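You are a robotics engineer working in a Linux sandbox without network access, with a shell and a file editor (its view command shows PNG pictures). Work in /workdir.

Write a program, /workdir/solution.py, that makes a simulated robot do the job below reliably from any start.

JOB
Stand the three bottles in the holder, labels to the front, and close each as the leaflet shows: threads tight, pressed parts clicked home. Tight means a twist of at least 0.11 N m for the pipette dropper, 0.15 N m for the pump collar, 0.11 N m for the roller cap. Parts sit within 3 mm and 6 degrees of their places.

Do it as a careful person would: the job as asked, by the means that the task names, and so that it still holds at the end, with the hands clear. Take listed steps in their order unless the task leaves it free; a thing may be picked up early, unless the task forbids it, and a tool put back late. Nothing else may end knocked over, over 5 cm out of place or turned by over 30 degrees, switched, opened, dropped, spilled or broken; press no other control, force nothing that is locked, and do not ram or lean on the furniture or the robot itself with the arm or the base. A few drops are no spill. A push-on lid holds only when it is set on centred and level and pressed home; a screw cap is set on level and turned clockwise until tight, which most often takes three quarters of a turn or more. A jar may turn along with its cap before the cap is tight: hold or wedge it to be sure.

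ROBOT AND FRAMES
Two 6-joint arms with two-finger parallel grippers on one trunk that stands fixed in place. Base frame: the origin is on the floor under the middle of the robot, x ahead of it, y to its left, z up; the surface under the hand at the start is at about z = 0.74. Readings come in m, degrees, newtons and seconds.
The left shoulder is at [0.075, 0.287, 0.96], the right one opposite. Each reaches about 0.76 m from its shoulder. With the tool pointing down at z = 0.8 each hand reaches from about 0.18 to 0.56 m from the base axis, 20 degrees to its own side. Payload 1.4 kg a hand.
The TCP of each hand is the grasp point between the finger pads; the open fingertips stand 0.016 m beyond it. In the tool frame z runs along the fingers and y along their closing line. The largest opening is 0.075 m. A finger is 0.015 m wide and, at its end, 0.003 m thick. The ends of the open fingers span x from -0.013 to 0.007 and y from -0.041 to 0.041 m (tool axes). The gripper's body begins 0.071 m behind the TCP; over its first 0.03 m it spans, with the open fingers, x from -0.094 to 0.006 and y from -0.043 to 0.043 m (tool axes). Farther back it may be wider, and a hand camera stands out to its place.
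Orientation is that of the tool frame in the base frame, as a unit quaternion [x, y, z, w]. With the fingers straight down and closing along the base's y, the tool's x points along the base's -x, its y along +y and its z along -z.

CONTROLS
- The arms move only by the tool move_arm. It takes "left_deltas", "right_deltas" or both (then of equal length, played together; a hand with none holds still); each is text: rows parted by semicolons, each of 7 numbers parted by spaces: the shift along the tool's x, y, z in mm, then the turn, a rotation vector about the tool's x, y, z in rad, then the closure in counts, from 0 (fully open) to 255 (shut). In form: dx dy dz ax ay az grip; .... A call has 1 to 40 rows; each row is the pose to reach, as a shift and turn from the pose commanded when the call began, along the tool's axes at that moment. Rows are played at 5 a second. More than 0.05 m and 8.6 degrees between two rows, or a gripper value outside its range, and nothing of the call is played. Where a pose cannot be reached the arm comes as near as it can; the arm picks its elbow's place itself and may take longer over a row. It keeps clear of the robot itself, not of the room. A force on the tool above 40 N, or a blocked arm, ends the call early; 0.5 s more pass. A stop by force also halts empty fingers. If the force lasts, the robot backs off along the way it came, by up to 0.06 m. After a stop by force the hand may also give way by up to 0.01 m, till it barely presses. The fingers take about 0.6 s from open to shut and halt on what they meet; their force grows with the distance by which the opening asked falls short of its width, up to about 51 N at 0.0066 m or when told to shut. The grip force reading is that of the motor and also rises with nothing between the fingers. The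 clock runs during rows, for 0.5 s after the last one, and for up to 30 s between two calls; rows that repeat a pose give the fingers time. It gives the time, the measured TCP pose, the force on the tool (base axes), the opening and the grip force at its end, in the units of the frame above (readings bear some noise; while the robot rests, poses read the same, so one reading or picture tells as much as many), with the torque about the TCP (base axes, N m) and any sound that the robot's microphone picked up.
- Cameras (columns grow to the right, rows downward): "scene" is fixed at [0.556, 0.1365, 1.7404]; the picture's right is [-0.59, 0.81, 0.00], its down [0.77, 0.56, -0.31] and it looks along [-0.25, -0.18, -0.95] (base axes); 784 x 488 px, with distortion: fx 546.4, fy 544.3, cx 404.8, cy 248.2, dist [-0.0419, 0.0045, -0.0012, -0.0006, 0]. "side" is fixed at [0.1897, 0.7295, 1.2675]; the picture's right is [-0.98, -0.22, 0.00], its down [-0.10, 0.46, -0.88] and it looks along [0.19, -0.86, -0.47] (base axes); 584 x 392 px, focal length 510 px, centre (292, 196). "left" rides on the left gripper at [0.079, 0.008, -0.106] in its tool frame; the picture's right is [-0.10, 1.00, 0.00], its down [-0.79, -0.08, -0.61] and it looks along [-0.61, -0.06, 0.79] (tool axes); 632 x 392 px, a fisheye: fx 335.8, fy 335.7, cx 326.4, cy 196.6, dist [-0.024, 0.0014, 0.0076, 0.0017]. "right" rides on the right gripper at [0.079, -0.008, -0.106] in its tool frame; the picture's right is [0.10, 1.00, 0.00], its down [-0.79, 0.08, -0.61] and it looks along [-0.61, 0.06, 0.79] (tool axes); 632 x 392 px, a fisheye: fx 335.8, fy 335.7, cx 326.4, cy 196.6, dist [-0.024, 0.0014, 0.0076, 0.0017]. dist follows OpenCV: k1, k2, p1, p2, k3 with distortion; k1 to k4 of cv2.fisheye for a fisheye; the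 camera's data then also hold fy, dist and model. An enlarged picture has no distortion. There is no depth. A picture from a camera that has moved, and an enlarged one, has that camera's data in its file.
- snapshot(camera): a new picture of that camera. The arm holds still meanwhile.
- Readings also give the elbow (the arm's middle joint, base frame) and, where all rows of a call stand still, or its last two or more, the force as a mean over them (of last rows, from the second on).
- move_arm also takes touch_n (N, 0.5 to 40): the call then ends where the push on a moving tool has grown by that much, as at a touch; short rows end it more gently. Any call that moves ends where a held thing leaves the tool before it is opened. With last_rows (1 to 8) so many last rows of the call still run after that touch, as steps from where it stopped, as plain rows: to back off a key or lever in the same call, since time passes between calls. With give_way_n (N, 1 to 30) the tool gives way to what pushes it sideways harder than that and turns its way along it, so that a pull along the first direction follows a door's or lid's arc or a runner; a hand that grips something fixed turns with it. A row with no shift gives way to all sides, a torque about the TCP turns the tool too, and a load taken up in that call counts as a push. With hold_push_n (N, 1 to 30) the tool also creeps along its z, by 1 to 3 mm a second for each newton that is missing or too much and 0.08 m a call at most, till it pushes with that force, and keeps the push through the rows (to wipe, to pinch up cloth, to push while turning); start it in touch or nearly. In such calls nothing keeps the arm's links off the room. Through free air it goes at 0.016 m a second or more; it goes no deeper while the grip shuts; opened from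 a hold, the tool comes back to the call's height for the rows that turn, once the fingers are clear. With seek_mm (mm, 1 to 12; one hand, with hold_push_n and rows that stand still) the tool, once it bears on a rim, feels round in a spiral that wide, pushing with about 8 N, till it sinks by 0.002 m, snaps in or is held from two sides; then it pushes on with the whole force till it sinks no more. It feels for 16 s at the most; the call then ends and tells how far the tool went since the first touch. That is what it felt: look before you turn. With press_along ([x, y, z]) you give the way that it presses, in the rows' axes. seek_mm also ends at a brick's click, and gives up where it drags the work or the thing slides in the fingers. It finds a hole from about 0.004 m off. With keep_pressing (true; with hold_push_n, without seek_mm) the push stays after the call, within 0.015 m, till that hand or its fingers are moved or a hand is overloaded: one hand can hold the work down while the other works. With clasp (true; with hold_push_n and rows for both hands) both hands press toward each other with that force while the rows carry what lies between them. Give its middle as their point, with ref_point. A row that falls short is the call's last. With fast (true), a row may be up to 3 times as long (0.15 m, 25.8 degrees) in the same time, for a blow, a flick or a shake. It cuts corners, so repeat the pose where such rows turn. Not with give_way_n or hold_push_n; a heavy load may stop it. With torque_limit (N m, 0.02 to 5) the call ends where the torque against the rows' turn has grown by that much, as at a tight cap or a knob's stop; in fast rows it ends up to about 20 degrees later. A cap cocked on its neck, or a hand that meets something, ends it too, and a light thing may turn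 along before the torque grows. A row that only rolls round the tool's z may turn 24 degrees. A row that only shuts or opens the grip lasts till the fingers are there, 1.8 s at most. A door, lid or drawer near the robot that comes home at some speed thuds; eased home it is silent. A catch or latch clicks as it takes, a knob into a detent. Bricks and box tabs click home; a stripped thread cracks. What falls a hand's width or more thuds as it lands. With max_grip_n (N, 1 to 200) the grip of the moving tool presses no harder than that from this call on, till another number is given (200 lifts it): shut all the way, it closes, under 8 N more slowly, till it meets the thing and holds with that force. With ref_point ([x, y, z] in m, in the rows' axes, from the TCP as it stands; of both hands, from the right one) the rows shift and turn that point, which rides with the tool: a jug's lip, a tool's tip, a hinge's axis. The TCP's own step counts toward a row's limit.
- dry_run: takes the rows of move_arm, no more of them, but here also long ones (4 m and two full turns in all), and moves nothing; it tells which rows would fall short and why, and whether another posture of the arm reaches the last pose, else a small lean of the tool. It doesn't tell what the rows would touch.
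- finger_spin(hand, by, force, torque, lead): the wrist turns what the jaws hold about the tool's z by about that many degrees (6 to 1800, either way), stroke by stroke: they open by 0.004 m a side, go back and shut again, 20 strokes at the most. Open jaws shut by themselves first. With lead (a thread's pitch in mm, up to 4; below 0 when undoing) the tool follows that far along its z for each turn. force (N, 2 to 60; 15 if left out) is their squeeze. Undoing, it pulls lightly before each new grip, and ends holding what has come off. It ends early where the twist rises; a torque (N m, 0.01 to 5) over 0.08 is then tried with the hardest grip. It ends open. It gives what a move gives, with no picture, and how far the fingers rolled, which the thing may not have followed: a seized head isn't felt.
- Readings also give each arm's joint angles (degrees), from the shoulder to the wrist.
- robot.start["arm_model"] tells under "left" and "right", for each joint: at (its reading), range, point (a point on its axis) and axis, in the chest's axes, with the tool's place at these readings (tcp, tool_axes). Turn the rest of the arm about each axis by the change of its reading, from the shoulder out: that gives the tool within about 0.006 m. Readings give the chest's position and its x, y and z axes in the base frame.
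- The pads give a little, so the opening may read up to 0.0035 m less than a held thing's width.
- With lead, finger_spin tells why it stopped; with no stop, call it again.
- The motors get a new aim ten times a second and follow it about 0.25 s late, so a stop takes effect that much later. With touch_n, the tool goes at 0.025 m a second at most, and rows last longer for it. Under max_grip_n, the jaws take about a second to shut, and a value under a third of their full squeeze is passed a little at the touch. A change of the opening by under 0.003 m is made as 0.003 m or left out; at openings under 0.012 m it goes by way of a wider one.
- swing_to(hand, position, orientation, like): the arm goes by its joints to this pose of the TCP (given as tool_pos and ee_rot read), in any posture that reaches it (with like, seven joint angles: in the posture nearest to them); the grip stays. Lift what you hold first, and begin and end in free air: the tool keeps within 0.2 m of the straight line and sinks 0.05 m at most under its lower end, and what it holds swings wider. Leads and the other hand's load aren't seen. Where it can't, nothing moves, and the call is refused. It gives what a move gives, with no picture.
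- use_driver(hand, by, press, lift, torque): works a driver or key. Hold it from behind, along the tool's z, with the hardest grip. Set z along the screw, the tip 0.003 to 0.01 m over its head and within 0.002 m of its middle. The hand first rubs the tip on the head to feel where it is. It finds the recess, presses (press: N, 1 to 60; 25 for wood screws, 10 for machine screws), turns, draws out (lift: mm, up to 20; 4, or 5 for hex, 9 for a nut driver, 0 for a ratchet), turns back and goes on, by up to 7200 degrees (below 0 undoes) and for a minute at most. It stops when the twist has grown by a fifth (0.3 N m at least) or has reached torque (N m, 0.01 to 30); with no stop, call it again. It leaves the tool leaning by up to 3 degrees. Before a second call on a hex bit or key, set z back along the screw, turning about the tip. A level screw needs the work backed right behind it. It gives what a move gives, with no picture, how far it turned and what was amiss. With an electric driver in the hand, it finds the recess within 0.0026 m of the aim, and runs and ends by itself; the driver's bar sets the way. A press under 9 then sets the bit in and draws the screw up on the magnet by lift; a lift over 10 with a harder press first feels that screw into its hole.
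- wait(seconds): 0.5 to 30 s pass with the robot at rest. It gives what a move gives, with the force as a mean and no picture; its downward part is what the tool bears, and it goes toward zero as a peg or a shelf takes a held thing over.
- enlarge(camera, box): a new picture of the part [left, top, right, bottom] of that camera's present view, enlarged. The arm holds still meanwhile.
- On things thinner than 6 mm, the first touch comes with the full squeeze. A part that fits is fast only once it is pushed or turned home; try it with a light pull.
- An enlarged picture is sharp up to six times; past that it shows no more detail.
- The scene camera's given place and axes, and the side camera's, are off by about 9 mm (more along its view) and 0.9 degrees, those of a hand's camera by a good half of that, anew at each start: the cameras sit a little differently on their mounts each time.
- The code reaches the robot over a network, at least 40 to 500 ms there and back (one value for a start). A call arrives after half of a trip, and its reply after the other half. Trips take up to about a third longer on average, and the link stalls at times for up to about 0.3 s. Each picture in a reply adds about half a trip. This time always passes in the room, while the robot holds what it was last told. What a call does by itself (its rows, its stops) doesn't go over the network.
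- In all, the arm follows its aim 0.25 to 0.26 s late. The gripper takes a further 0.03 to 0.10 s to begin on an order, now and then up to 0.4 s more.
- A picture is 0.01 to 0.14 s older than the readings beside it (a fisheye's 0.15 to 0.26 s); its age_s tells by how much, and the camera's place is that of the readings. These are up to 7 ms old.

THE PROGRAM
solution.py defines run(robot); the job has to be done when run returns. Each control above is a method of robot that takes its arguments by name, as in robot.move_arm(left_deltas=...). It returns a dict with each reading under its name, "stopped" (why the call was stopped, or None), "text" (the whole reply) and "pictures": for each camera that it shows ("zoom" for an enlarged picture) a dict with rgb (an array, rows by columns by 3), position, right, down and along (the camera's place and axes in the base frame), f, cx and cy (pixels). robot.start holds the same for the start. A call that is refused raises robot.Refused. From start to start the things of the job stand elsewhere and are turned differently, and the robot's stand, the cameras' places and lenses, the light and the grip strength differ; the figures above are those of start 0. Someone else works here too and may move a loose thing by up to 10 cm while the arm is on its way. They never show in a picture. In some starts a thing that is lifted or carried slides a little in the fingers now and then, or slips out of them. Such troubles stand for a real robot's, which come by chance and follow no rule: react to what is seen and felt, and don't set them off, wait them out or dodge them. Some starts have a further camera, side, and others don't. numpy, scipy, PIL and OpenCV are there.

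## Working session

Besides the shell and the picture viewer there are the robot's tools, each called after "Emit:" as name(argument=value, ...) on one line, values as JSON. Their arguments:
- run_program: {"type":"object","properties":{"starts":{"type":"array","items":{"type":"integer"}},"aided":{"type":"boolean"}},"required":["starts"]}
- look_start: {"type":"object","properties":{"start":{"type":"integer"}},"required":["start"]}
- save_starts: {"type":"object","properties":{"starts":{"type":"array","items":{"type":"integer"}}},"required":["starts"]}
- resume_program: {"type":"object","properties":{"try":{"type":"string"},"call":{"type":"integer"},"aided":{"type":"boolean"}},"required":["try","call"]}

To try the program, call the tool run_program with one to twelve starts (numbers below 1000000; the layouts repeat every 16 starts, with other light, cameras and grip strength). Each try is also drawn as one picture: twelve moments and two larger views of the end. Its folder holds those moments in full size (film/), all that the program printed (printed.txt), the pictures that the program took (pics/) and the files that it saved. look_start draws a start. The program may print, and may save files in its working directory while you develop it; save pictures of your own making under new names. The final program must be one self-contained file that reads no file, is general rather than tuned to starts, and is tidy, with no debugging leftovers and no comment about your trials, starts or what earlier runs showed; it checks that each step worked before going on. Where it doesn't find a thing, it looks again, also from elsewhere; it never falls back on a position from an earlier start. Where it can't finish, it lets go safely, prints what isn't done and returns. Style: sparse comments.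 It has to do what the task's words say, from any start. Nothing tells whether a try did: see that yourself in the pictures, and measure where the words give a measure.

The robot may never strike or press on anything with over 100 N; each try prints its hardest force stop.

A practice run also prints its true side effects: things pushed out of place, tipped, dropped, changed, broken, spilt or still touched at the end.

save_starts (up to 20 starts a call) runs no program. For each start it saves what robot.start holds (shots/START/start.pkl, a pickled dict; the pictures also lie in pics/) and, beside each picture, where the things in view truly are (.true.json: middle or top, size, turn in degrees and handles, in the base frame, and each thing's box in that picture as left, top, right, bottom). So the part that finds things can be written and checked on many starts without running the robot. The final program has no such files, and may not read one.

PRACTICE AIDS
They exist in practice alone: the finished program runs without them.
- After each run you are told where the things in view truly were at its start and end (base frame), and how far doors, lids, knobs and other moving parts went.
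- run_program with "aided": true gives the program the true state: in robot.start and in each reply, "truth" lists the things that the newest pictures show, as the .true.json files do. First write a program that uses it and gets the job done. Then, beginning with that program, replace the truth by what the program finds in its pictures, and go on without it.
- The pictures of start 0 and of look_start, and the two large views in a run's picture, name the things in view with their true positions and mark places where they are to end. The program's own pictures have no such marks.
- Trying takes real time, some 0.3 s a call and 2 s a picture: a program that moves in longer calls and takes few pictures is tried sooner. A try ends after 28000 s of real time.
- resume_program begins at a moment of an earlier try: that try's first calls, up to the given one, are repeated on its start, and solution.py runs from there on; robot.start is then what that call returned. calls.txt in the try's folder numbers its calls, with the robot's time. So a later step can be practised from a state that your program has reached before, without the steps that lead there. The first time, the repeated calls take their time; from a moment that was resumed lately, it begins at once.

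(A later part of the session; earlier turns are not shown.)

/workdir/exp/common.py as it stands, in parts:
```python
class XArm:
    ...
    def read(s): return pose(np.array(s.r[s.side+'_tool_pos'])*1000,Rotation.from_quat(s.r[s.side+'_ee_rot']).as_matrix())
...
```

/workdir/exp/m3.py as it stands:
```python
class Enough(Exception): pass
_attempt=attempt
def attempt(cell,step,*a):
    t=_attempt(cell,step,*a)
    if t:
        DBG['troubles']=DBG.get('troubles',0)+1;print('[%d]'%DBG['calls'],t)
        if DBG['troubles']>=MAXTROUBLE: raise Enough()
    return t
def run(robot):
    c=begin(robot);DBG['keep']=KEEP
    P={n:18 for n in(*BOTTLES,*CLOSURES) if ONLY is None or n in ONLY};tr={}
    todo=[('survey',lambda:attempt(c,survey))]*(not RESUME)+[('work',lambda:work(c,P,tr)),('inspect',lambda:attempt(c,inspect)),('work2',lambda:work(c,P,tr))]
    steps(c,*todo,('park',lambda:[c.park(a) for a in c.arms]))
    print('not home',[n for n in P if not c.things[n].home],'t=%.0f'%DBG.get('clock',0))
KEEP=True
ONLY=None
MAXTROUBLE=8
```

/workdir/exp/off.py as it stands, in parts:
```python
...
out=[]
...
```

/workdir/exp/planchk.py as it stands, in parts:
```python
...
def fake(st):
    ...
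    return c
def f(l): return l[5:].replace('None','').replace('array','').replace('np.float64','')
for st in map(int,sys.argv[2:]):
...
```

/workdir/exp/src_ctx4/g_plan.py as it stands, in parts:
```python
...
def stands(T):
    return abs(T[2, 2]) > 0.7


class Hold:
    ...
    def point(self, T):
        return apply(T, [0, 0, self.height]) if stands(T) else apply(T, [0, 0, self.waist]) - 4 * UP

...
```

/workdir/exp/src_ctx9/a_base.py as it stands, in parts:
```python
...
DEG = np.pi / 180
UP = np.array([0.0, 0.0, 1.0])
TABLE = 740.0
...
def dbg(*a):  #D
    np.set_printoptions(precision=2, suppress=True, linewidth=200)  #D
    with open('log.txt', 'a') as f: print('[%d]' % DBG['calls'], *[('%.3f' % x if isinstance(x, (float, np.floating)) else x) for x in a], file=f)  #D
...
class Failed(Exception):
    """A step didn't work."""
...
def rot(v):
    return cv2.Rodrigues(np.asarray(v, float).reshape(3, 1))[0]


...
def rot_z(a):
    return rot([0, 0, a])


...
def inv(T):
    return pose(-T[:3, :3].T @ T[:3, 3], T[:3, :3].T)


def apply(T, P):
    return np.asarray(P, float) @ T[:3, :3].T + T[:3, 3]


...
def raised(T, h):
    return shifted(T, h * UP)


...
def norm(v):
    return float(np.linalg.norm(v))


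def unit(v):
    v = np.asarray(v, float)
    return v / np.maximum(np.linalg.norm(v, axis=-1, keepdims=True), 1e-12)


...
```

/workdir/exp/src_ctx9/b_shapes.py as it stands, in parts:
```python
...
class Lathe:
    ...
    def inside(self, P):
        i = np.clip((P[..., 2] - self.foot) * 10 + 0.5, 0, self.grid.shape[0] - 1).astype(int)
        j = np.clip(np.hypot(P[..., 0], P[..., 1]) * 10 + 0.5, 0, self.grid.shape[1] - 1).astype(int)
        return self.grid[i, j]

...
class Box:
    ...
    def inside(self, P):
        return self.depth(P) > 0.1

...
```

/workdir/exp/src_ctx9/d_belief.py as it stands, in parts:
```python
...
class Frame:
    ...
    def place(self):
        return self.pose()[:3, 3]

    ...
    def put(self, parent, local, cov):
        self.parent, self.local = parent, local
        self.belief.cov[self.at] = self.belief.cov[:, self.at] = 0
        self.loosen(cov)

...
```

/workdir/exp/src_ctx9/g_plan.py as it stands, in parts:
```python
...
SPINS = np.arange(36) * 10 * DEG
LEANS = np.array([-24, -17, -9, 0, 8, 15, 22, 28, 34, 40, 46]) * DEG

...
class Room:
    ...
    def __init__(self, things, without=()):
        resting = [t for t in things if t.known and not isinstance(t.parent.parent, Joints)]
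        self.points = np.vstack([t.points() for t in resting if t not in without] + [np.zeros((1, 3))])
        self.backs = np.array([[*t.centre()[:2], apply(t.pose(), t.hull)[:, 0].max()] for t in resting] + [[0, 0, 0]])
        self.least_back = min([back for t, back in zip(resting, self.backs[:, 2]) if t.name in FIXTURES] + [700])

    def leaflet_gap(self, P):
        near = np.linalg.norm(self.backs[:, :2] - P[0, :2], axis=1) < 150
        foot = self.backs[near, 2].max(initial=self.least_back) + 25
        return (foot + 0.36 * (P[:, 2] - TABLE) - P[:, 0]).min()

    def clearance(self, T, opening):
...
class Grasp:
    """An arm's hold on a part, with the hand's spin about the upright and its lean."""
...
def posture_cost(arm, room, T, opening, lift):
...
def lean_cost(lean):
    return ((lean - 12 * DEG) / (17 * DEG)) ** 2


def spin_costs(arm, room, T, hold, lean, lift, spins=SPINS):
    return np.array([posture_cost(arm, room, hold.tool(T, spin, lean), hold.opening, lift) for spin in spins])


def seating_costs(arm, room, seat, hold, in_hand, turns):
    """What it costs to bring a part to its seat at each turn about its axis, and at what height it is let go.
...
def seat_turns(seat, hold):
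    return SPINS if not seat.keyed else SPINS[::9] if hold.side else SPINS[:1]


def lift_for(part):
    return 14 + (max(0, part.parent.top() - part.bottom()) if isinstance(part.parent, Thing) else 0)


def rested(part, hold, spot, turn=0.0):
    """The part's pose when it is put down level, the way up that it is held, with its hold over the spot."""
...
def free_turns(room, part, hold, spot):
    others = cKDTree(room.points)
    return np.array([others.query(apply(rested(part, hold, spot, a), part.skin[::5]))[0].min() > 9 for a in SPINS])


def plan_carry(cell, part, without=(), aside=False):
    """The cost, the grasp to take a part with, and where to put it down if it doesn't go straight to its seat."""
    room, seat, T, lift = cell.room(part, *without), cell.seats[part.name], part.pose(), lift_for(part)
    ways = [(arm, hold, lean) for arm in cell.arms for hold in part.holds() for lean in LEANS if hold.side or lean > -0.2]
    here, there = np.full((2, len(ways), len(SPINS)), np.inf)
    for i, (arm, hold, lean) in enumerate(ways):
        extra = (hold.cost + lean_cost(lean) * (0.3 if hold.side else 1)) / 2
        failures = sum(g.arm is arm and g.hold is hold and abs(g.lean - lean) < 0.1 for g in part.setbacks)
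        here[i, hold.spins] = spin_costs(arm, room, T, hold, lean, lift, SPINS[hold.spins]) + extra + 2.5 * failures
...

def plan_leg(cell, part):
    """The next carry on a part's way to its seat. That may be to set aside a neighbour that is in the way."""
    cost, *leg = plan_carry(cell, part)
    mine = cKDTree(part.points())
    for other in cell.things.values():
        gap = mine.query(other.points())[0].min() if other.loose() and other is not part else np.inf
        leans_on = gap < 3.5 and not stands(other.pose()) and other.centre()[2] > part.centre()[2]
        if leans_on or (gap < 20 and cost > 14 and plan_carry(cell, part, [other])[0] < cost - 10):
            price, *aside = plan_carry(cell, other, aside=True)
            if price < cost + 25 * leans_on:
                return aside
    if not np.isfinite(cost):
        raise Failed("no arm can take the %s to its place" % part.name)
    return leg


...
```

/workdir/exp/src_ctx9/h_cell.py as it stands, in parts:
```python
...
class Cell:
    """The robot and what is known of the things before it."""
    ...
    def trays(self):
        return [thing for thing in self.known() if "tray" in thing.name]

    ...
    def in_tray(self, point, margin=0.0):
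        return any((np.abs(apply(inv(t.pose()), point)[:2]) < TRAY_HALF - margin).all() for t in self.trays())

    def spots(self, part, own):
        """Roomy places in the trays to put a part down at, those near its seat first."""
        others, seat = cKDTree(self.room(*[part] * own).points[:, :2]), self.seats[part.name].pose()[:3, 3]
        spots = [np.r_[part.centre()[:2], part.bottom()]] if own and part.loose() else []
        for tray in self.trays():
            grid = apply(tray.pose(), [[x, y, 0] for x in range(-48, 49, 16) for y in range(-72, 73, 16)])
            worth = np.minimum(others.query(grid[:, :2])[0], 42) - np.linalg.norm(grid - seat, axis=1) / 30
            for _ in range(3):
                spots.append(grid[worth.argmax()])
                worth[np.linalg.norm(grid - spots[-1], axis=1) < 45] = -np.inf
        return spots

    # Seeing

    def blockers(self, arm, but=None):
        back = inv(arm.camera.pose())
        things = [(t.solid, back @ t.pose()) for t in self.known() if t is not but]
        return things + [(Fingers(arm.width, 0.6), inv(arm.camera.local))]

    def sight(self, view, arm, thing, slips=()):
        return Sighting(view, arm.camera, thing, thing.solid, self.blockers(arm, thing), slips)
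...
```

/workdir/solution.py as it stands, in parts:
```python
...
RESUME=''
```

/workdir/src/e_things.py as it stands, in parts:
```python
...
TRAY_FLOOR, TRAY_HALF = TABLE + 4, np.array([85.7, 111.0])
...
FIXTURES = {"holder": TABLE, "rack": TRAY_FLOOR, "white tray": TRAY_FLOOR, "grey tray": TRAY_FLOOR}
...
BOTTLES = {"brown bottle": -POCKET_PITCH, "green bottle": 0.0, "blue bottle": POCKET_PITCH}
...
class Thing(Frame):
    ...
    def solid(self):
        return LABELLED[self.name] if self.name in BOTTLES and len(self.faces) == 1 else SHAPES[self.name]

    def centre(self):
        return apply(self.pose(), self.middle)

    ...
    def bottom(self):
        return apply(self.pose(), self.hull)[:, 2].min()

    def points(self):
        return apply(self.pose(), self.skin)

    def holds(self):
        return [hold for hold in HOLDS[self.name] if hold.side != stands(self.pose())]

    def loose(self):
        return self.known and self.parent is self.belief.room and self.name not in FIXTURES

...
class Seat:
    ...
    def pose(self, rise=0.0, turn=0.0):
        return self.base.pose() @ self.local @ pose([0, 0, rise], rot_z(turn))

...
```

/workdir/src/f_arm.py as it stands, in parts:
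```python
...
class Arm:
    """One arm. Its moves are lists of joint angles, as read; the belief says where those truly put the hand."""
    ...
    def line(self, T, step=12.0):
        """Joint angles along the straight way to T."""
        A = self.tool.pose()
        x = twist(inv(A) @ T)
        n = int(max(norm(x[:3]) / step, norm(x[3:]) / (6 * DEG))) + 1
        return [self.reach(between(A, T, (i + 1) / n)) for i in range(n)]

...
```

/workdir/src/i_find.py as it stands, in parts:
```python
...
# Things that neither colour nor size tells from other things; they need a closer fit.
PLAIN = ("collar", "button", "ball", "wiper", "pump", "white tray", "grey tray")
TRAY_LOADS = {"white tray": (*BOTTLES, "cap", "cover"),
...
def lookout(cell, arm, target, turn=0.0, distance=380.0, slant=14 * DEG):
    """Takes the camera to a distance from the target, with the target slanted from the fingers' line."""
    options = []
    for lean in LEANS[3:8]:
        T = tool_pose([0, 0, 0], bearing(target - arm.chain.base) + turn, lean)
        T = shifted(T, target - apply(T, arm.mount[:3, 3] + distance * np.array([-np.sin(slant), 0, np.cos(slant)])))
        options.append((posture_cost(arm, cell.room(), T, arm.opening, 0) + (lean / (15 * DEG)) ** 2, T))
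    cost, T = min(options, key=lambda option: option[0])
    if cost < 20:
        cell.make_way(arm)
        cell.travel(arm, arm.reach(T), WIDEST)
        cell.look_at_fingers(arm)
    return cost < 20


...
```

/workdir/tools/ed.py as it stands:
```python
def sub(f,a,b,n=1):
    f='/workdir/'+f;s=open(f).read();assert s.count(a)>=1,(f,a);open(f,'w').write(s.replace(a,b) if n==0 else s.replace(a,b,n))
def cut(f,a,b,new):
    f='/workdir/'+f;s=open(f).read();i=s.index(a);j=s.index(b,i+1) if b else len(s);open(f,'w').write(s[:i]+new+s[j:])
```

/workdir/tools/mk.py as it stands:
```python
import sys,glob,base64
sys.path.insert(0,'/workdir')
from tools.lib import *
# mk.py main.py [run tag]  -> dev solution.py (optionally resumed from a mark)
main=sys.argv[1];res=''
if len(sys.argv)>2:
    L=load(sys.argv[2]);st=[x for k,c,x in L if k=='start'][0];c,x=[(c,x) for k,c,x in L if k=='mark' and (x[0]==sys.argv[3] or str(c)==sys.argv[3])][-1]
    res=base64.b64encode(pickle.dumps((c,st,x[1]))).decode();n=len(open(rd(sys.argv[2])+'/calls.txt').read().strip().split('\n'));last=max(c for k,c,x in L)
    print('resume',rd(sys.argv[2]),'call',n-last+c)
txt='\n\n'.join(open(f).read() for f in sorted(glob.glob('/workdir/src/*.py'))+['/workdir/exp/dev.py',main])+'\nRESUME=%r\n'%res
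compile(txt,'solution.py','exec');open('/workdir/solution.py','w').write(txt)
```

```bash
cd /workdir && python3 - <<'E'
import sys; sys.path.insert(0,'tools')
from ed import *
sub('src/g_plan.py','LEANS = np.array([-24, -17, -9, 0, 8, 15, 22, 28, 34, 40, 46]) * DEG','LEANS = np.array([-36, -30, -24, -17, -9, 0, 8, 15, 22, 28, 34, 40, 46]) * DEG')
sub('src/i_find.py','for lean in LEANS[3:8]:','for lean in LEANS[5:10]:')
sub('src/g_plan.py','''        self.least_back = min([back for t, back in zip(resting, self.backs[:, 2]) if t.name in FIXTURES] + [700])
''','''        self.least_back = min([back for t, back in zip(resting, self.backs[:, 2]) if t.name in FIXTURES] + [700])
        self.fence = cv2.convexHull(np.vstack([apply(t.pose(), t.hull)[:, :2] for t in resting] or [np.eye(3, 2)]).astype("f"))

    def within(self, point):
        """How far a point lies inside the piece of table that the things span; beyond it others may stand."""
        return cv2.pointPolygonTest(self.fence, (float(point[0]), float(point[1])), True)
''')
cut('src/g_plan.py','def plan_carry(','def plan_leg(','''def standing_costs(arm, room, hold, in_hand, spots):
    """The least cost of standing a bottle on its foot from a side hold, and its pose there. It may be let go
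    a little short of upright, and rocks the rest of the way."""
    best = np.inf, None
    for tilt in (0, 9 * DEG):
        way = np.sign(in_hand[0, 2]) * inv(in_hand)[:3, 1]
        leaning = raised(pose(R=rot(-tilt * way * [1, 1, 0])), 14 * tilt)
        for T in (pose(spot, rot_z(turn)) @ leaning for spot in spots for turn in SPINS):
            tool = T @ inv(in_hand)
            cost = posture_cost(arm, room, tool, hold.opening, 25) + 9 * tilt
            if cost < best[0]:
                cost += np.clip(-room.within(apply(tool, [0, 0, -130])) / 15, 0, 6)
                best = min(best, (cost, T), key=lambda option: option[0])
    return best


def plan_carry(cell, part, without=(), aside=False):
    """The cost, the grasp to take a part with, and where to put it down if it doesn't go straight to its seat."""
    room, seat, T, lift = cell.room(part, *without), cell.seats[part.name], part.pose(), lift_for(part)
    ways = [(arm, hold, lean) for arm in cell.arms for hold in part.holds() for lean in LEANS if hold.side or lean > -0.2]
    here, there = np.full((2, len(ways), len(SPINS)), np.inf)
    fallen, stood = part.name in BOTTLES and not stands(T), {}
    spots = cell.spots(part, not aside)
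    for i, (arm, hold, lean) in enumerate(ways):
        extra = (hold.cost + lean_cost(lean) * (0.3 if hold.side else 1)) / 2
        failures = sum(g.arm is arm and g.hold is hold and abs(g.lean - lean) < 0.1 for g in part.setbacks)
        here[i, hold.spins] = spin_costs(arm, room, T, hold, lean, lift, SPINS[hold.spins]) + extra + 2.5 * failures
        for s in np.arange(len(SPINS))[hold.spins]:
            in_hand = inv(hold.tool(T, SPINS[s], lean)) @ T
            if fallen:
                steep = in_hand[2, 2] < -0.3
                there[i, s], stood[i, s] = standing_costs(arm, room, hold, in_hand, spots[not aside:] * steep)
            elif s == 0 or hold.side or seat.keyed:
                there[i, s] = seating_costs(arm, room, seat, hold, in_hand, seat_turns(seat, hold))[0].min()
            else:
                there[i, s] = there[i, 0]
        there[i] += extra
    direct = here + there + (np.inf if aside and not fallen else 0)
    best = direct.min(), direct.argmin(), None
    dbg('PLAN direct', part.name, best[0], 'here', here.min(), 'there', there.min())  #D
    relay = best[0] > 4 + here.min() + there.min() and (part.name != "pump" or not stands(T))
    for spot in spots if relay else ():
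        free = {hold: free_turns(room, part, hold, spot) for hold in part.holds()}
        middle = np.full(here.shape, np.inf)
        for i, (arm, hold, lean) in enumerate(ways):
            if free[hold].any() and np.isfinite(min(here[i].min(), there[i].min())):
                middle[i] = spin_costs(arm, room, rested(part, hold, spot), hold, lean, 14) + lean_cost(lean) / 2
        allowed = np.array([np.where(free[hold], 0, np.inf) for _, hold, _ in ways])
        for k in range(len(SPINS)):
            first, second = (ends + np.roll(middle, -k, 1) for ends in (here + allowed[:, k, None], there))
            cost = first.min() + second.min() + 4 + 3 * (not cell.in_tray(spot))
            if cost < best[0]:
                best = cost, first.argmin(), (spot, SPINS[k])
    cost, (way, s), via = best[0], divmod(best[1], len(SPINS)), best[2]
    arm, hold, lean = ways[way]
    dbg('PLAN', part.name, cost, arm.side, 'h', hold.height, 'lean', lean / DEG, 'spin', SPINS[s] / DEG, 'via', via)  #D
    return cost, Grasp(arm, part, hold, SPINS[s], lean), rested(part, hold, *via) if via else stood.get((way, s))


''')
cut('src/h_cell.py','    def spots(self','    # Seeing','''    def spots(self, part, own):
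        """Roomy places to put a part down at, in the trays and on the table between them, those near its seat first."""
        room, seat = self.room(*[part] * own), self.seats[part.name].pose()[:3, 3]
        others = cKDTree(room.points[:, :2])
        spots = [np.r_[part.centre()[:2], part.bottom()]] if own and part.loose() else []
        grids = [(apply(tray.pose(), [[x, y, 0] for x in range(-48, 49, 16) for y in range(-72, 73, 16)]), 42, 3)
                 for tray in self.trays()]
        table = np.array([[x, y, TABLE] for x in range(280, 660, 15) for y in range(-540, 541, 15)])
        table = [p for p in table[others.query(table[:, :2])[0] > 30] if room.within(p) > 20 and not self.in_tray(p)]
        for grid, ample, count in grids + [(np.array(table), 70, 5)] * bool(table):
            worth = np.minimum(others.query(grid[:, :2])[0], ample) - np.linalg.norm(grid - seat, axis=1) / 30
            for _ in range(count):
                spots += [grid[worth.argmax()]] * int(np.isfinite(worth.max()))
                worth[np.linalg.norm(grid - spots[-1], axis=1) < ample + 3] = -np.inf
        return spots

''')
E
cat > exp/fallchk.py <<'E'
exec(open('/workdir/exp/planchk.py').read().split('def f(l)')[0])
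N=int(sys.argv[1])
for st in map(int,sys.argv[2:]):
    rng=np.random.default_rng(st);line=[];t0=time.time()
    for k in range(N):
        c=fake(st);th=c.things;names=list(BOTTLES);j=rng.integers(2);n=names[j];p=th[n]
        for m in names[:j]: th[m].put(c.holder,c.seats[m].local,np.zeros((6,6)))
        home=p.centre() if rng.random()<0.8 else th['grey tray'].place()
        tree=cKDTree(c.room(p).points)
        for _ in range(999):
            xy=home[:2]+rng.normal(0,40,2);R=rot_z(rng.random()*7)@rot([0,np.pi/2,0]);z=TRAY_FLOOR if c.in_tray(np.r_[xy,0]) else TABLE
            T=pose([*xy,z+17.14],R)@pose([0,0,-35])
            if tree.query(apply(T,p.skin))[0].min()>4 and not p.solid.inside(apply(inv(T),tree.data)).any() and not c.holder.solid.inside(apply(inv(c.holder.pose())@T,p.skin)).any(): break
        p.put(c.belief.room,T,np.zeros((6,6)));s=''
        for leg in range(6):
            out.clear()
            try: g,spot=plan_leg(c,p)
            except Failed as e: s+='FAIL('+' '.join(out[0].split()[-3::2])+')';break
            cost=[float(l.split(g.part.name)[1].split()[0]) for l in out if l.startswith('PLAN '+g.part.name)][0 if g.part is p else -1]
            s+='%s%s%d/%.0f%s'%(g.part.name[:3]+':' if g.part is not p else'',g.arm.side[0],round(g.lean/DEG),cost,'' if spot is None else('^' if stands(spot) else '>')+'t'*(not c.in_tray(spot[:3,3]))+'~'*int(0.7<spot[2,2]<.999))
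            if spot is None or(g.part is p and stands(spot)): break
            g.part.put(c.belief.room,spot,np.zeros((6,6)))
        line.append(s)
    print(st,'  '.join(line),'%.0fs'%((time.time()-t0)/N),flush=True)
E
(timeout 550 python3 exp/fallchk.py 4 0 1 2 3 > /tmp/a.txt 2>&1 &) ; timeout 550 python3 exp/fallchk.py 4 4 5 6 7; cat /tmp/a.txt
```

```text
Traceback (most recent call last):
  File "/workdir/exp/fallchk.py", line 17, in <module>
    try: g,spot=plan_leg(c,p)
                ~~~~~~~~^^^^^
  File "/workdir/src/g_plan.py", line 198, in plan_leg
    cost, *leg = plan_carry(cell, part)
                 ~~~~~~~~~~^^^^^^^^^^^^
  File "/workdir/src/g_plan.py", line 168, in plan_carry
    there[i, s], stood[i, s] = standing_costs(arm, room, hold, in_hand, spots[not aside:] * steep)
                                                                        ~~~~~~~~~~~~~~~~~~^~~~~~~
TypeError: can't multiply sequence by non-int of type 'numpy.bool'Traceback (most recent call last):
  File "/workdir/exp/fallchk.py", line 17, in <module>
    try: g,spot=plan_leg(c,p)
                ~~~~~~~~^^^^^
  File "/workdir/src/g_plan.py", line 198, in plan_leg
    cost, *leg = plan_carry(cell, part)
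                 ~~~~~~~~~~^^^^^^^^^^^^
  File "/workdir/src/g_plan.py", line 168, in plan_carry
    there[i, s], stood[i, s] = standing_costs(arm, room, hold, in_hand, spots[not aside:] * steep)
                                                                        ~~~~~~~~~~~~~~~~~~^~~~~~~
TypeError: can't multiply sequence by non-int of type 'numpy.bool'
```

```bash
cd /workdir && python3 - <<'E'
import sys; sys.path.insert(0,'tools')
from ed import *
sub('src/g_plan.py','''    for tilt in (0, 9 * DEG):
        way = np.sign(in_hand[0, 2]) * inv(in_hand)[:3, 1]
        leaning = raised(pose(R=rot(-tilt * way * [1, 1, 0])), 14 * tilt)
''','''    spots = [spot for spot in spots if np.linalg.norm((room.points - spot)[:, :2], axis=1).min() > 30]
    for tilt in (0, 9 * DEG) if in_hand[2, 2] < -0.3 else ():
        leaning = pose(14 * tilt * UP, rot(tilt * unit(np.cross(UP, in_hand[2, :3]))))
''')
sub('src/g_plan.py','''                steep = in_hand[2, 2] < -0.3
                there[i, s], stood[i, s] = standing_costs(arm, room, hold, in_hand, spots[not aside:] * steep)
''','''                there[i, s], stood[i, s] = standing_costs(arm, room, hold, in_hand, spots[not aside:])
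''')
E
(timeout 550 python3 exp/fallchk.py 4 0 1 2 3 > /tmp/a.txt 2>&1 &) ; timeout 550 python3 exp/fallchk.py 4 4 5 6 7; sleep 5; cat /tmp/a.txt
```

```text
4 FAIL(inf 1.58)  r28/13^~  l28/14>tr34/4^~  l40/19>tr40/4^ 5s
5 r34/4^~  r46/6^  l46/11^  r0/12>r34/4^~ 3s
6 blu:l8/5^blu:r28/5^l28/6^~  l34/5^~  r0/28>r34/4^~  l40/5^ 11s
7 r40/4^  r28/6^~  r40/8^  but:r28/14^r28/6^~ 7s
0 cap:l8/5^l-24/6^~  blu:l15/5^l28/5^~  l-36/8^  l34/13>r40/3^ 9s
1 r8/10>r40/4^  l34/11>r34/4^~  cap:l0/8^l40/4^  l22/11>r34/3^~ 7s
2 r28/6^~  r46/7^  r40/15>r34/5^~  blu:l15/5^l15/13>tr40/4^ 7s
```

```bash
cd /workdir && cat > exp/drop.py <<'E'
exec(open('/workdir/exp/m3.py').read()) if 0 else None
E
python3 - <<'E'
s=open('/workdir/exp/m3.py').read()
s+='''
DROPS=list(BOTTLES)
ONLY=list(BOTTLES)
MAXTROUBLE=12
_play=Arm.play
_travel=Cell.travel
def travel(self,arm,goal,opening=None):
    p=arm.held
    if p and p.name in DROPS and not(RESUME and 0):
        DROPS.remove(p.name);k=int(np.random.default_rng(int(abs(arm.q).sum()*1e5)).integers(4,9))
        def play(aims,openings=None,**o):
            del arm.play
            n=min(k,len(aims)-2);_play(arm,aims[:n+1],[0]*(n-1)+[arm.width+8]*2);_play(arm,[aims[n]]*3,[0]*3)
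            raise Failed('dropped %s in row %d'%(p.name,n))
        arm.play=play
    _travel(self,arm,goal,opening)
Cell.travel=travel
'''
open('/workdir/exp/drop.py','w').write(s)
E
python3 tools/mk.py exp/drop.py; (timeout 1400 python3 exp/fallchk.py 8 8 9 10 11 12 13 14 15 > /tmp/a.txt 2>&1 &)
```

```text
(no output)
```

Emit:
run_program(starts=[1,2,3,4,8,15], aided=true)

```text
start 1: the program ran to its end; ended at 457 s after 221 calls; force stops 0; side effects: none; picture: runs/033_start1/film.png
truly, at the start (base frame, m): capping holder middle [0.476, -0.091, 0.758], turned 113.0 degrees; dropper show bottle middle [0.489, 0.099, 0.781], turned -116.0 degrees; spray show bottle middle [0.463, 0.206, 0.781], turned -116.0 degrees; roller show bottle middle [0.53, 0.173, 0.781], turned -116.0 degrees; spray pump middle [0.492, -0.356, 0.789], turned -90.0 degrees; neck wiper middle [0.425, -0.27, 0.75], turned -90.0 degrees; pipette dropper middle [0.39, -0.47, 0.752], turned 108.0 degrees; pump collar middle [0.425, -0.37, 0.751], turned -90.0 degrees; spray button middle [0.352, -0.32, 0.751], turned -90.0 degrees; spray cover middle [0.403, 0.235, 0.767], turned -116.0 degrees; roller ball middle [0.425, -0.32, 0.755], turned -90.0 degrees; roller cap middle [0.386, 0.15, 0.759], turned -116.0 degrees; show bottle tray middle [0.449, 0.166, 0.745], turned -116.0 degrees; closure tray middle [0.42, -0.32, 0.774], turned -90.0 degrees
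truly, at the end (base frame, m): capping holder middle [0.476, -0.091, 0.758], turned 113.0 degrees; dropper show bottle middle [0.497, -0.152, 0.791], turned 113.0 degrees; spray show bottle middle [0.472, -0.092, 0.791], turned 112.0 degrees; roller show bottle middle [0.447, -0.033, 0.791], turned 113.0 degrees; spray pump middle [0.492, -0.356, 0.789], turned -90.0 degrees; neck wiper middle [0.425, -0.27, 0.75], turned -90.0 degrees; pipette dropper middle [0.39, -0.47, 0.752], turned 108.0 degrees; pump collar middle [0.425, -0.37, 0.751], turned -90.0 degrees; spray button middle [0.352, -0.32, 0.751], turned -90.0 degrees; spray cover middle [0.403, 0.235, 0.767], turned -116.0 degrees; roller ball middle [0.425, -0.32, 0.755], turned -90.0 degrees; roller cap middle [0.386, 0.15, 0.759], turned -116.0 degrees
[44] dropped brown bottle in row 8
[88] the brown bottle isn't where it was
[143] dropped green bottle in row 4
[188] dropped blue bottle in row 6
not home [] t=456

start 2: the program ran to its end; ended at 782 s after 379 calls; force stops 0; side effects: none; picture: runs/033_start2/film.png
truly, at the start (base frame, m): capping holder middle [0.391, -0.19, 0.758], turned -172.0 degrees; dropper show bottle middle [0.533, 0.057, 0.781], turned -86.0 degrees; spray show bottle middle [0.457, 0.136, 0.781], turned -86.0 degrees; roller show bottle middle [0.532, 0.141, 0.781], turned -86.0 degrees; spray pump middle [0.483, -0.41, 0.789], turned -92.0 degrees; neck wiper middle [0.419, -0.322, 0.75], turned -92.0 degrees; pipette dropper middle [0.32, -0.43, 0.757], turned 35.0 degrees; pump collar middle [0.416, -0.422, 0.751], turned -92.0 degrees; spray button middle [0.344, -0.37, 0.751], turned -92.0 degrees; spray cover middle [0.391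, 0.131, 0.767], turned -86.0 degrees; roller ball middle [0.417, -0.372, 0.755], turned -92.0 degrees; roller cap middle [0.418, 0.049, 0.759], turned -86.0 degrees; closure tray middle [0.412, -0.372, 0.774], turned -92.0 degrees; face cloth middle [0.596, 0.366, 0.758], its own corners [[0.694, 0.454, 0.756], [0.505, 0.455, 0.747], [0.496, 0.303, 0.747], [0.694, 0.276, 0.751]], 39% lying open; face cloth tray middle [0.595, 0.365, 0.76], turned -90.0 degrees; show bottle tray middle [0.465, 0.094, 0.745], turned -86.0 degrees
truly, at the end (base frame, m): capping holder middle [0.391, -0.19, 0.758], turned -172.0 degrees; dropper show bottle middle [0.455, -0.186, 0.791], turned -172.0 degrees; spray show bottle middle [0.477, 0.103, 0.761], turned 178.0 degrees; roller show bottle middle [0.328, -0.203, 0.791], turned -172.0 degrees; spray pump middle [0.483, -0.41, 0.789], turned -92.0 degrees; neck wiper middle [0.419, -0.322, 0.75], turned -92.0 degrees; pipette dropper middle [0.329, -0.445, 0.756], turned -60.0 degrees; pump collar middle [0.416, -0.422, 0.751], turned -92.0 degrees; spray button middle [0.344, -0.37, 0.751], turned -92.0 degrees; spray cover middle [0.391, 0.131, 0.767], turned -86.0 degrees; roller ball middle [0.417, -0.372, 0.755], turned -92.0 degrees; roller cap middle [0.418, 0.049, 0.759], turned -86.0 degrees
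[52] dropped brown bottle in row 7
[98] dropped green bottle in row 7
[124] dropped blue bottle in row 6
[152] the green bottle isn't where it should be
[234] the green bottle is nowhere to be seen
[243] the blue bottle isn't where it should be
[272] the blue bottle isn't where it should be
[324] the right arm was stopped: out of reach
[350] the blue bottle isn't where it was
not home ['green bottle'] t=782

start 3: the program ran to its end; ended at 432 s after 190 calls; force stops 0; side effects: none; picture: runs/033_start3/film.png
truly, at the start (base frame, m): capping holder middle [0.493, -0.075, 0.758], turned -154.0 degrees; dropper show bottle middle [0.609, 0.079, 0.781], turned -88.0 degrees; spray show bottle middle [0.536, 0.16, 0.781], turned -88.0 degrees; roller show bottle middle [0.611, 0.163, 0.781], turned -88.0 degrees; spray pump middle [0.605, -0.407, 0.789], turned -88.0 degrees; neck wiper middle [0.535, -0.323, 0.75], turned -88.0 degrees; pipette dropper middle [0.605, -0.28, 0.754], turned 151.0 degrees; pump collar middle [0.538, -0.423, 0.751], turned -88.0 degrees; spray button middle [0.464, -0.375, 0.751], turned -88.0 degrees; spray cover middle [0.469, 0.158, 0.767], turned -88.0 degrees; roller ball middle [0.537, -0.373, 0.755], turned -88.0 degrees; roller cap middle [0.494, 0.075, 0.759], turned -88.0 degrees; show bottle tray middle [0.543, 0.119, 0.745], turned -88.0 degrees; closure tray middle [0.532, -0.373, 0.774], turned -88.0 degrees
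truly, at the end (base frame, m): capping holder middle [0.493, -0.075, 0.758], turned -154.0 degrees; dropper show bottle middle [0.605, 0.099, 0.761], turned -17.0 degrees; spray show bottle middle [0.495, -0.078, 0.791], turned -153.0 degrees; roller show bottle middle [0.437, -0.107, 0.791], turned -154.0 degrees; spray pump middle [0.605, -0.407, 0.789], turned -88.0 degrees; neck wiper middle [0.535, -0.323, 0.75], turned -88.0 degrees; pipette dropper middle [0.605, -0.28, 0.754], turned 158.0 degrees; pump collar middle [0.538, -0.423, 0.751], turned -88.0 degrees; spray button middle [0.464, -0.375, 0.751], turned -88.0 degrees; spray cover middle [0.469, 0.158, 0.767], turned -88.0 degrees; roller ball middle [0.537, -0.373, 0.755], turned -88.0 degrees; roller cap middle [0.494, 0.074, 0.759], turned -88.0 degrees
[46] dropped brown bottle in row 8
[52] no arm can take the brown bottle to its place
[55] no arm can take the brown bottle to its place
[58] no arm can take the brown bottle to its place
[61] no arm can take the brown bottle to its place
[64] no arm can take the brown bottle to its place
[67] no arm can take the brown bottle to its place
[70] no arm can take the brown bottle to its place
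[73] no arm can take the brown bottle to its place
[88] dropped green bottle in row 7
[158] dropped blue bottle in row 4
not home ['brown bottle'] t=431

start 4: the program ran to its end; ended at 408 s after 176 calls; force stops 0; side effects: none; picture: runs/033_start4/film.png
truly, at the start (base frame, m): capping holder middle [0.544, -0.163, 0.758], turned -22.0 degrees; dropper show bottle middle [0.587, 0.021, 0.781], turned -126.0 degrees; spray show bottle middle [0.579, 0.13, 0.781], turned -126.0 degrees; roller show bottle middle [0.64, 0.086, 0.781], turned -126.0 degrees; spray pump middle [0.602, -0.401, 0.789], turned -85.0 degrees; neck wiper middle [0.528, -0.322, 0.75], turned -85.0 degrees; pipette dropper middle [0.487, -0.451, 0.757], turned 82.0 degrees; pump collar middle [0.537, -0.421, 0.751], turned -85.0 degrees; spray button middle [0.46, -0.378, 0.751], turned -85.0 degrees; spray cover middle [0.525, 0.169, 0.767], turned -126.0 degrees; roller ball middle [0.532, -0.371, 0.755], turned -85.0 degrees; roller cap middle [0.494, 0.088, 0.759], turned -126.0 degrees; closure tray middle [0.527, -0.372, 0.774], turned -85.0 degrees; show bottle tray middle [0.559, 0.093, 0.745], turned -126.0 degrees
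truly, at the end (base frame, m): capping holder middle [0.544, -0.163, 0.758], turned -22.0 degrees; dropper show bottle middle [0.486, -0.135, 0.791], turned -22.0 degrees; spray show bottle middle [0.503, 0.152, 0.761], turned -172.0 degrees; roller show bottle middle [0.579, 0.134, 0.761], turned 124.0 degrees; spray pump middle [0.602, -0.401, 0.789], turned -85.0 degrees; neck wiper middle [0.528, -0.322, 0.75], turned -85.0 degrees; pipette dropper middle [0.461, -0.447, 0.757], turned 171.0 degrees; pump collar middle [0.537, -0.421, 0.751], turned -85.0 degrees; spray button middle [0.46, -0.378, 0.751], turned -85.0 degrees; spray cover middle [0.553, 0.26, 0.763], turned 70.0 degrees; roller ball middle [0.532, -0.371, 0.755], turned -85.0 degrees; roller cap middle [0.494, 0.088, 0.759], turned -126.0 degrees; show bottle tray middle [0.559, 0.093, 0.745], turned -126.0 degrees; closure tray middle [0.527, -0.372, 0.774], turned -85.0 degrees; face cloth middle [0.696, 0.366, 0.758], its own corners [[0.794, 0.454, 0.756], [0.605, 0.455, 0.747], [0.596, 0.303, 0.747], [0.794, 0.276, 0.751]], 39% lying open; face cloth tray middle [0.695, 0.365, 0.76], turned -90.0 degrees
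[45] dropped brown bottle in row 5
[109] dropped green bottle in row 6
[115] no arm can take the green bottle to its place
[118] no arm can take the green bottle to its place
[120] no arm can take the green bottle to its place
[122] no arm can take the green bottle to its place
[124] no arm can take the green bottle to its place
[126] no arm can take the green bottle to its place
[128] no arm can take the green bottle to its place
[130] no arm can take the green bottle to its place
[144] dropped blue bottle in row 8
[176] the left arm was stopped: stopped in row 7 (left hand): the held thing left the tool; the commanded pose is now the measured one
FAILED work Enough()
not home ['green bottle', 'blue bottle'] t=408

start 8: the program ran to its end; ended at 863 s after 493 calls; force stops 0; side effects: none; picture: runs/033_start8/film.png
truly, at the start (base frame, m): capping holder middle [0.392, 0.003, 0.758], turned -97.0 degrees; dropper show bottle middle [0.485, 0.188, 0.781], turned -105.0 degrees; spray show bottle middle [0.438, 0.287, 0.781], turned -105.0 degrees; roller show bottle middle [0.511, 0.268, 0.781], turned -105.0 degrees; spray pump middle [0.481, -0.295, 0.789], turned -91.0 degrees; neck wiper middle [0.415, -0.208, 0.75], turned -91.0 degrees; pipette dropper middle [0.483, -0.184, 0.764], turned 162.0 degrees; pump collar middle [0.414, -0.308, 0.751], turned -91.0 degrees; spray button middle [0.342, -0.257, 0.751], turned -91.0 degrees; spray cover middle [0.373, 0.304, 0.767], turned -105.0 degrees; roller ball middle [0.415, -0.258, 0.755], turned -91.0 degrees; roller cap middle [0.373, 0.217, 0.759], turned -105.0 degrees; closure tray middle [0.41, -0.258, 0.774], turned -91.0 degrees; show bottle tray middle [0.432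, 0.245, 0.745], turned -105.0 degrees
truly, at the end (base frame, m): capping holder middle [0.392, 0.003, 0.758], turned -97.0 degrees; dropper show bottle middle [0.55, 0.17, 0.763], turned -100.0 degrees; spray show bottle middle [0.395, 0.003, 0.791], turned -97.0 degrees; roller show bottle middle [0.389, -0.061, 0.791], turned -97.0 degrees; spray pump middle [0.481, -0.295, 0.789], turned -91.0 degrees; neck wiper middle [0.415, -0.208, 0.75], turned -91.0 degrees; pipette dropper middle [0.483, -0.184, 0.764], turned 162.0 degrees; pump collar middle [0.414, -0.308, 0.751], turned -91.0 degrees; spray button middle [0.342, -0.257, 0.751], turned -91.0 degrees; spray cover middle [0.373, 0.304, 0.767], turned -105.0 degrees; roller ball middle [0.415, -0.258, 0.755], turned -91.0 degrees; roller cap middle [0.373, 0.217, 0.759], turned -105.0 degrees
[47] dropped brown bottle in row 6
[92] the brown bottle isn't where it was
[138] the brown bottle isn't where it was
[147] the brown bottle isn't where it should be
[193] the brown bottle isn't where it should be
[237] the brown bottle isn't where it was
[278] the brown bottle isn't where it was
[326] the brown bottle isn't where it was
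[369] the brown bottle isn't where it was
[382] dropped green bottle in row 5
[428] dropped blue bottle in row 4
not home ['brown bottle'] t=863

start 15: the program ran to its end; ended at 601 s after 296 calls; force stops 0; side effects: none; picture: runs/033_start15/film.png
truly, at the start (base frame, m): capping holder middle [0.513, 0.033, 0.758], turned -66.0 degrees; dropper show bottle middle [0.577, 0.238, 0.781], turned -96.0 degrees; spray show bottle middle [0.515, 0.328, 0.781], turned -96.0 degrees; roller show bottle middle [0.59, 0.321, 0.781], turned -96.0 degrees; spray pump middle [0.538, -0.257, 0.789], turned -90.0 degrees; neck wiper middle [0.476, -0.166, 0.751], turned -71.0 degrees; pipette dropper middle [0.481, -0.142, 0.761], turned 31.0 degrees; pump collar middle [0.471, -0.271, 0.751], turned -90.0 degrees; spray button middle [0.398, -0.22, 0.751], turned -90.0 degrees; spray cover middle [0.448, 0.335, 0.767], turned -96.0 degrees; roller ball middle [0.471, -0.221, 0.755], turned -90.0 degrees; roller cap middle [0.462, 0.249, 0.759], turned -96.0 degrees; closure tray middle [0.466, -0.221, 0.774], turned -90.0 degrees
truly, at the end (base frame, m): capping holder middle [0.513, 0.033, 0.758], turned -66.0 degrees; dropper show bottle middle [0.49, 0.093, 0.791], turned -67.0 degrees; spray show bottle middle [0.516, 0.035, 0.791], turned -67.0 degrees; roller show bottle middle [0.542, -0.024, 0.791], turned -66.0 degrees; spray pump middle [0.538, -0.257, 0.789], turned -90.0 degrees; neck wiper middle [0.476, -0.166, 0.751], turned -71.0 degrees; pipette dropper middle [0.481, -0.142, 0.761], turned 31.0 degrees; pump collar middle [0.471, -0.271, 0.751], turned -90.0 degrees; spray button middle [0.398, -0.22, 0.751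], turned -90.0 degrees; spray cover middle [0.448, 0.335, 0.767], turned -96.0 degrees; roller ball middle [0.471, -0.221, 0.755], turned -90.0 degrees; roller cap middle [0.462, 0.249, 0.759], turned -96.0 degrees
[50] dropped brown bottle in row 8
[138] dropped green bottle in row 5
[183] dropped blue bottle in row 7
[196] the blue bottle isn't where it should be
not home [] t=601
```

```bash
cd /workdir; cat /tmp/a.txt; for s in 1 2 3 4 8 15; do echo "--- $s"; grep -E "TROUBLE|FOUND (brown|green|blue)|PLAN (brown|green|blue|cap|cover)| left (brown|green|blue)" runs/033_start$s/log.txt | awk '/dropped/{f=1} f' | sed -E 's/  +/ /g; s/\[ /[/g; s/ \]/]/g; s/ bottle//g; s/via.*array/via/; s/np.float64//; s/\.000//g' | grep -v "no arm\|inf left" | cut -c1-125 | head -22; done
```

```text
8 r-24/7^~  r8/18>r40/4^  l34/5^t~  l0/11>l34/4^~  l22/12>l34/4^~  r8/11>l40/4^~  gre:l15/4^l40/5^~  r40/4^ 10s
9 r34/21>l28/5^~  l8/9>r34/4^t~  l0/14>tr34/4^t~  r22/13>r34/4^t~  r46/22>l28/6^~  r15/14>tl34/4^~  l8/13>l28/5^~  r34/4^t~ 10s
10 l34/5^~  r8/10>r40/4^  l8/10>r40/3^  r34/4^~  l-9/16>tr40/4^  l-9/15>tr40/4^  l15/11>r40/4^  l0/10>l40/4^ 10s
11 l-9/17>tr34/4^t~  r28/13>r34/4^t~  l-30/6^~  l-17/56>tr34/4^t~  l40/19>tr34/5^t~  l22/60>l34/4^~  cap:l15/5^l-36/9^  l0/13>r40/4^t 9s
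12 r40/33^  l28/5^~  l22/13>tr40/4^  l34/12>l34/5^~  gre:l8/5^blu:l22/6^l15/16>tr40/4^  l40/5^  l15/11>l34/5^~  l15/12>l34/5^~ 13s
13 l40/4^  l34/4^~  l28/7^~  r34/9^~  r40/6^  l15/10>r34/4^~  r34/4^~  blu:l15/6^l15/11>l40/4^ 6s
14 r34/4^~  l34/4^~  cap:l0/7^l34/4^t~  l34/4^~  l15/11>l40/4^~  l34/6^~  blu:l15/5^blu:l15/5^l15/11>l40/5^  l28/13>tr34/4^~ 11s
15 r40/4^  l-9/18>l34/6^t~  blu:l34/7^l40/4^t  l15/14>tr40/4^  blu:l34/7^l15/10>l34/4^t~  l-9/12>l40/4^t  l-30/25^~  l34/15>tr34/4^~ 9s
--- 1
[41] TROUBLE dropped brown in row 8
[48] FOUND brown [474.07 116.52 762.27] [-0.02 1. 0.01] <brown [469 121 744 778] y-179 t90>
[48] PLAN brown 9.312 left h 52 lean 8 spin 180 via([474.07, 116.52, 744.41]), (0.6981317007977318))
[65] left brown [511.24 78.41 763.82] [-98.96 41.82 97.39] <brown [482 112 744 778] y-138 t90>
[65] PLAN brown 5.677 left h 52 lean 28 spin 180 via None
[82] left brown [442.1 128.29 748.83] [-3.62 5.24 50.46] <brown [440 140 744 818] y140 t0>
[84] TROUBLE the brown isn't where it was
[91] FOUND brown [450.49 137.74 781.87] [-0.01 -0. 1.] <brown [440 140 744 818] y140 t0>
[97] PLAN brown 1.293 right h 48 lean 28 spin 270 via None
[129] left brown [-65.38 0.56 13.39] [0.8 0.35 0.16] <brown [497 -152 754 828] y113 t0>
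[129] PLAN green 2.002 left h 48 lean 28 spin 180 via None
[140] TROUBLE dropped green in row 4
[146] FOUND green [480.44 204.14 781.5] [0. -0.01 1.] <green [476 202 744 818] y-117 t0>
[146] PLAN green 2.374 left h 48 lean 34 spin 180 via None
[173] left green [0.99 0.44 13.77] [-0.47 -0.2 -1.74] <green [472 -92 754 828] y112 t0>
[173] PLAN blue 1.138 left h 48 lean 22 spin 180 via None
[185] TROUBLE dropped blue in row 6
[191] FOUND blue [537.88 167.64 781.47] [-0. 0. 1.] <blue b [533 167 744 818] y-121 t0>
[191] PLAN blue 0.901 left h 48 lean 22 spin 180 via None
[220] left blue [66.5 0.42 15.56] [-0.46 0.02 -1.41] <blue b [447 -33 754 828] y113 t0>
--- 2
[49] TROUBLE dropped brown in row 7
[56] FOUND brown [555.7 32.54 781.42] [-0.01 0.01 1.] <brown [545 38 744 818] y-96 t0>
[56] PLAN brown 4.807 right h 48 lean 46 spin 180 via None
[82] left brown [-65.04 0.32 12.98] [-0.2 -0.09 -0.14] <brown [455 -186 754 828] y-172 t0>
[82] PLAN green 3.063 left h 48 lean 40 spin 90 via None
[95] TROUBLE dropped green in row 7
[109] FOUND green [526.04 86.51 760.27] [1. -0.08 -0.] <green [525 82 744 778] y-96 t90>
[109] PLAN green 9.576 left h 52 lean 22 spin 0 via([476.79, 60.74, 743.89]), (4.71238898038469))
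[109] PLAN blue 5.158 left h 48 lean 15 spin 90 via([461.74, 43.85, 743.85]), (5.759586531581287))
[121] TROUBLE dropped blue in row 6
[124] PLAN green 9.581 left h 52 lean 22 spin 0 via([476.94, 60.61, 743.89]), (4.71238898038469))
[148] TROUBLE the green isn't where it should be
[165] FOUND blue [469.79 128.38 761.6] [-1. 0.04 -0.01] <blue b [467 126 744 778] y-94 t90>
[232] TROUBLE the green is nowhere to be seen
[234] PLAN blue 3.712 left h 52 lean 40 spin 180 via None
[240] TROUBLE the blue isn't where it should be
[253] FOUND blue [469.68 127.35 761.01] [-1. 0.05 0.01] <blue b [467 126 744 778] y-93 t90>
[254] PLAN blue 3.715 left h 52 lean 34 spin 180 via None
[269] TROUBLE the blue isn't where it should be
[277] FOUND green [477.61 97.52 758.22] [-0.03 -1. 0.01] <green [477 103 744 778] y178 t90>
[280] FOUND blue [504.23 -18.35 762.4] [-0.49 -0.85 -0.18] <blue b [505 -11 738 789] y-26 t101>
[280] PLAN blue 14.278 right h 52 lean 15 spin 180 via([400., -75., 740.]), (5.585053606381854))
--- 3
[43] TROUBLE dropped brown in row 8
[49] FOUND brown [620.04 86.07 760.95] [0.26 0.97 0.01] <brown [605 99 744 778] y44 t90>
[73] PLAN green 2.118 left h 48 lean 34 spin 90 via None
[85] TROUBLE dropped green in row 7
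[96] FOUND green [541.98 41.95 765.33] [-0.32 -0.94 0.12] <green [527 53 744 788] y-88 t83>
[96] PLAN green 3.005 right h 52 lean 34 spin 180 via None
[117] left green [490.5 -335.91 745.48] [-0.43 -0.89 -90.58] <green [490 -322 744 818] y-89 t0>
[117] PLAN green 0.731 right h 48 lean 15 spin 180 via None
[142] left green [0.19 0.15 14.05] [0.37 -0.08 -0.38] <green [495 -78 754 828] y-153 t0>
[142] PLAN blue 1.737 left h 48 lean 34 spin 90 via None
[155] TROUBLE dropped blue in row 4
[161] FOUND blue [642.47 147.57 781.39] [0. 0. 1.] <blue b [623 160 744 818] y-88 t0>
[161] PLAN blue 2.004 left h 48 lean 34 spin 90 via None
[189] left blue [65.24 0.14 14.18] [0.26 -0.01 -0.12] <blue b [437 -107 754 828] y-154 t0>
--- 4
[42] TROUBLE dropped brown in row 5
[48] FOUND brown [603.99 16.78 781.37] [-0. -0. 1.] <brown [595 25 744 818] y-126 t0>
[51] PLAN brown 7.752 right h 48 lean 40 spin 180 via([465.98, -339.87, 744.16]), (5.759586531581287))
[69] left brown [462.65 -341.58 744.43] [-1.16 -0.35 -157.5] <brown [459 -332 744 818] y-156 t0>
[69] PLAN brown 0.488 right h 48 lean 8 spin 90 via None
[93] left brown [-64.8 -0.3 14.05] [0.18 -0.47 -0.68] <brown [486 -135 754 828] y-22 t0>
[93] PLAN green 7.618 left h 48 lean 28 spin 90 via([552.24, 53.61, 743.75]), (0.8726646259971648))
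[106] TROUBLE dropped green in row 6
[112] FOUND green [525.64 142.3 765.21] [-0.89 0.45 -0.01] <green [514 147 744 778] y-125 t90>
[112] PLAN green 3.823 left h 52 lean 40 spin 180 via None
[115] PLAN green 3.823 left h 52 lean 40 spin 180 via None
[118] PLAN green 3.823 left h 52 lean 40 spin 180 via None
[120] PLAN green 3.823 left h 52 lean 40 spin 180 via None
[122] PLAN green 3.823 left h 52 lean 40 spin 180 via None
[124] PLAN green 3.823 left h 52 lean 40 spin 180 via None
[126] PLAN green 3.823 left h 52 lean 40 spin 180 via None
[128] PLAN green 3.823 left h 52 lean 40 spin 180 via None
[130] PLAN blue 10.334 left h 48 lean 40 spin 90 via([554.76, 53.69, 743.74]), (1.0471975511965976))
[142] TROUBLE dropped blue in row 8
[149] FOUND blue [563.36 79. 760.53] [-0.91 0.41 -0.05] <blue b [549 88 744 778] y-114 t90>
[149] PLAN blue 15.982 left h 52 lean 15 spin 180 via([445., -30., 740.]), (5.934119456780721))
[149] PLAN blue 4.842 left h 52 lean 34 spin 180 via None
--- 8
[44] TROUBLE dropped brown in row 6
[84] FOUND brown [535.55 173.79 777.55] [-0.02 0.01 1.] <brown [550 170 737 789] y-100 t104>
[88] TROUBLE the brown isn't where it was
[130] FOUND brown [532.92 172.37 778.95] [-0. -0. 1.] <brown [550 170 737 789] y-100 t104>
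[134] TROUBLE the brown isn't where it was
[141] FOUND brown [532.81 173.93 784.13] [-0.02 -0. 1.] <brown [550 170 737 789] y-100 t104>
[141] PLAN brown 0.092 left h 48 lean 15 spin 90 via None
[143] TROUBLE the brown isn't where it should be
[185] FOUND brown [532.73 172.9 781.4] [0. -0.01 1.] <brown [550 170 737 789] y-100 t104>
[187] PLAN brown 0.417 left h 48 lean 22 spin 90 via None
[189] TROUBLE the brown isn't where it should be
[232] FOUND brown [533.29 172.26 778.81] [-0.01 0.04 1.] <brown [550 170 737 789] y-100 t104>
[234] TROUBLE the brown isn't where it was
[271] FOUND brown [533.61 171.42 777.41] [0. -0. 1.] <brown [550 170 737 789] y-100 t104>
[275] TROUBLE the brown isn't where it was
[319] FOUND brown [533.44 172.44 775.86] [-0.01 -0.01 1.] <brown [550 170 737 789] y-100 t104>
[323] TROUBLE the brown isn't where it was
[364] FOUND brown [533.63 171.32 777.48] [0. 0.03 1.] <brown [550 170 737 789] y-100 t104>
[366] TROUBLE the brown isn't where it was
[369] PLAN green 0.143 left h 48 lean 15 spin 90 via None
[379] TROUBLE dropped green in row 5
[385] FOUND green [466.95 284.17 781.42] [-0.01 0.01 1.] <green [454 286 744 818] y-105 t0>
--- 15
[47] TROUBLE dropped brown in row 8
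[54] FOUND brown [576.75 98.74 762.11] [0.95 -0.3 0.] <brown [570 113 740 774] y162 t90>
[54] PLAN brown 12.828 left h 52 lean 28 spin 0 via([400., 15., 740.]), (5.061454830783556))
[74] left brown [398.46 66.44 759.33] [67.7 70.59 -68.03] <brown [396 44 740 774] y94 t90>
[74] PLAN brown 3.590 right h 52 lean 40 spin 180 via None
[92] left brown [399.43 -275.04 744.94] [-0.64 0.3 -90.43] <brown [414 -258 744 818] y-88 t0>
[94] PLAN brown 1.288 right h 48 lean 28 spin 90 via None
[122] left brown [-64.52 -0.48 14.64] [0.29 -0.18 -0.89] <brown [490 93 754 828] y-67 t0>
[122] PLAN green 1.545 left h 48 lean 28 spin 90 via None
[135] TROUBLE dropped green in row 5
[141] FOUND green [541.62 314.36 781.58] [-0. 0. 1.] <green [527 329 744 818] y-96 t0>
[141] PLAN green 1.578 left h 48 lean 28 spin 90 via None
[168] left green [-0.09 -0.49 14.73] [0.12 -0.54 -1.15] <green [516 35 754 828] y-67 t0>
[168] PLAN blue 6.905 left h 48 lean 34 spin 90 via([411.18, -183.89, 744.06]), (5.585053606381854))
[180] TROUBLE dropped blue in row 7
[190] FOUND blue [582.32 205.94 764.52] [0.99 0.1 0.04] <blue b [578 223 744 785] y98 t90>
[190] PLAN blue 11.730 left h 52 lean 22 spin 0 via([527.26, 239.78, 743.66]), (4.71238898038469))
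[192] TROUBLE the blue isn't where it should be
[199] FOUND blue [553.43 269.61 764.43] [0.95 -0.32 0.] <blue b [541 285 744 778] y46 t90>
[199] PLAN blue 10.238 left h 52 lean 15 spin 0 via([553.43, 269.61, 746.95]), (1.9198621771937625))
[219] left blue [556.6 218.59 762.9] [-69.92 69.88 70.53] <blue b [548 272 744 778] y-56 t90>
[219] PLAN blue 4.738 left h 52 lean 34 spin 180 via None
```

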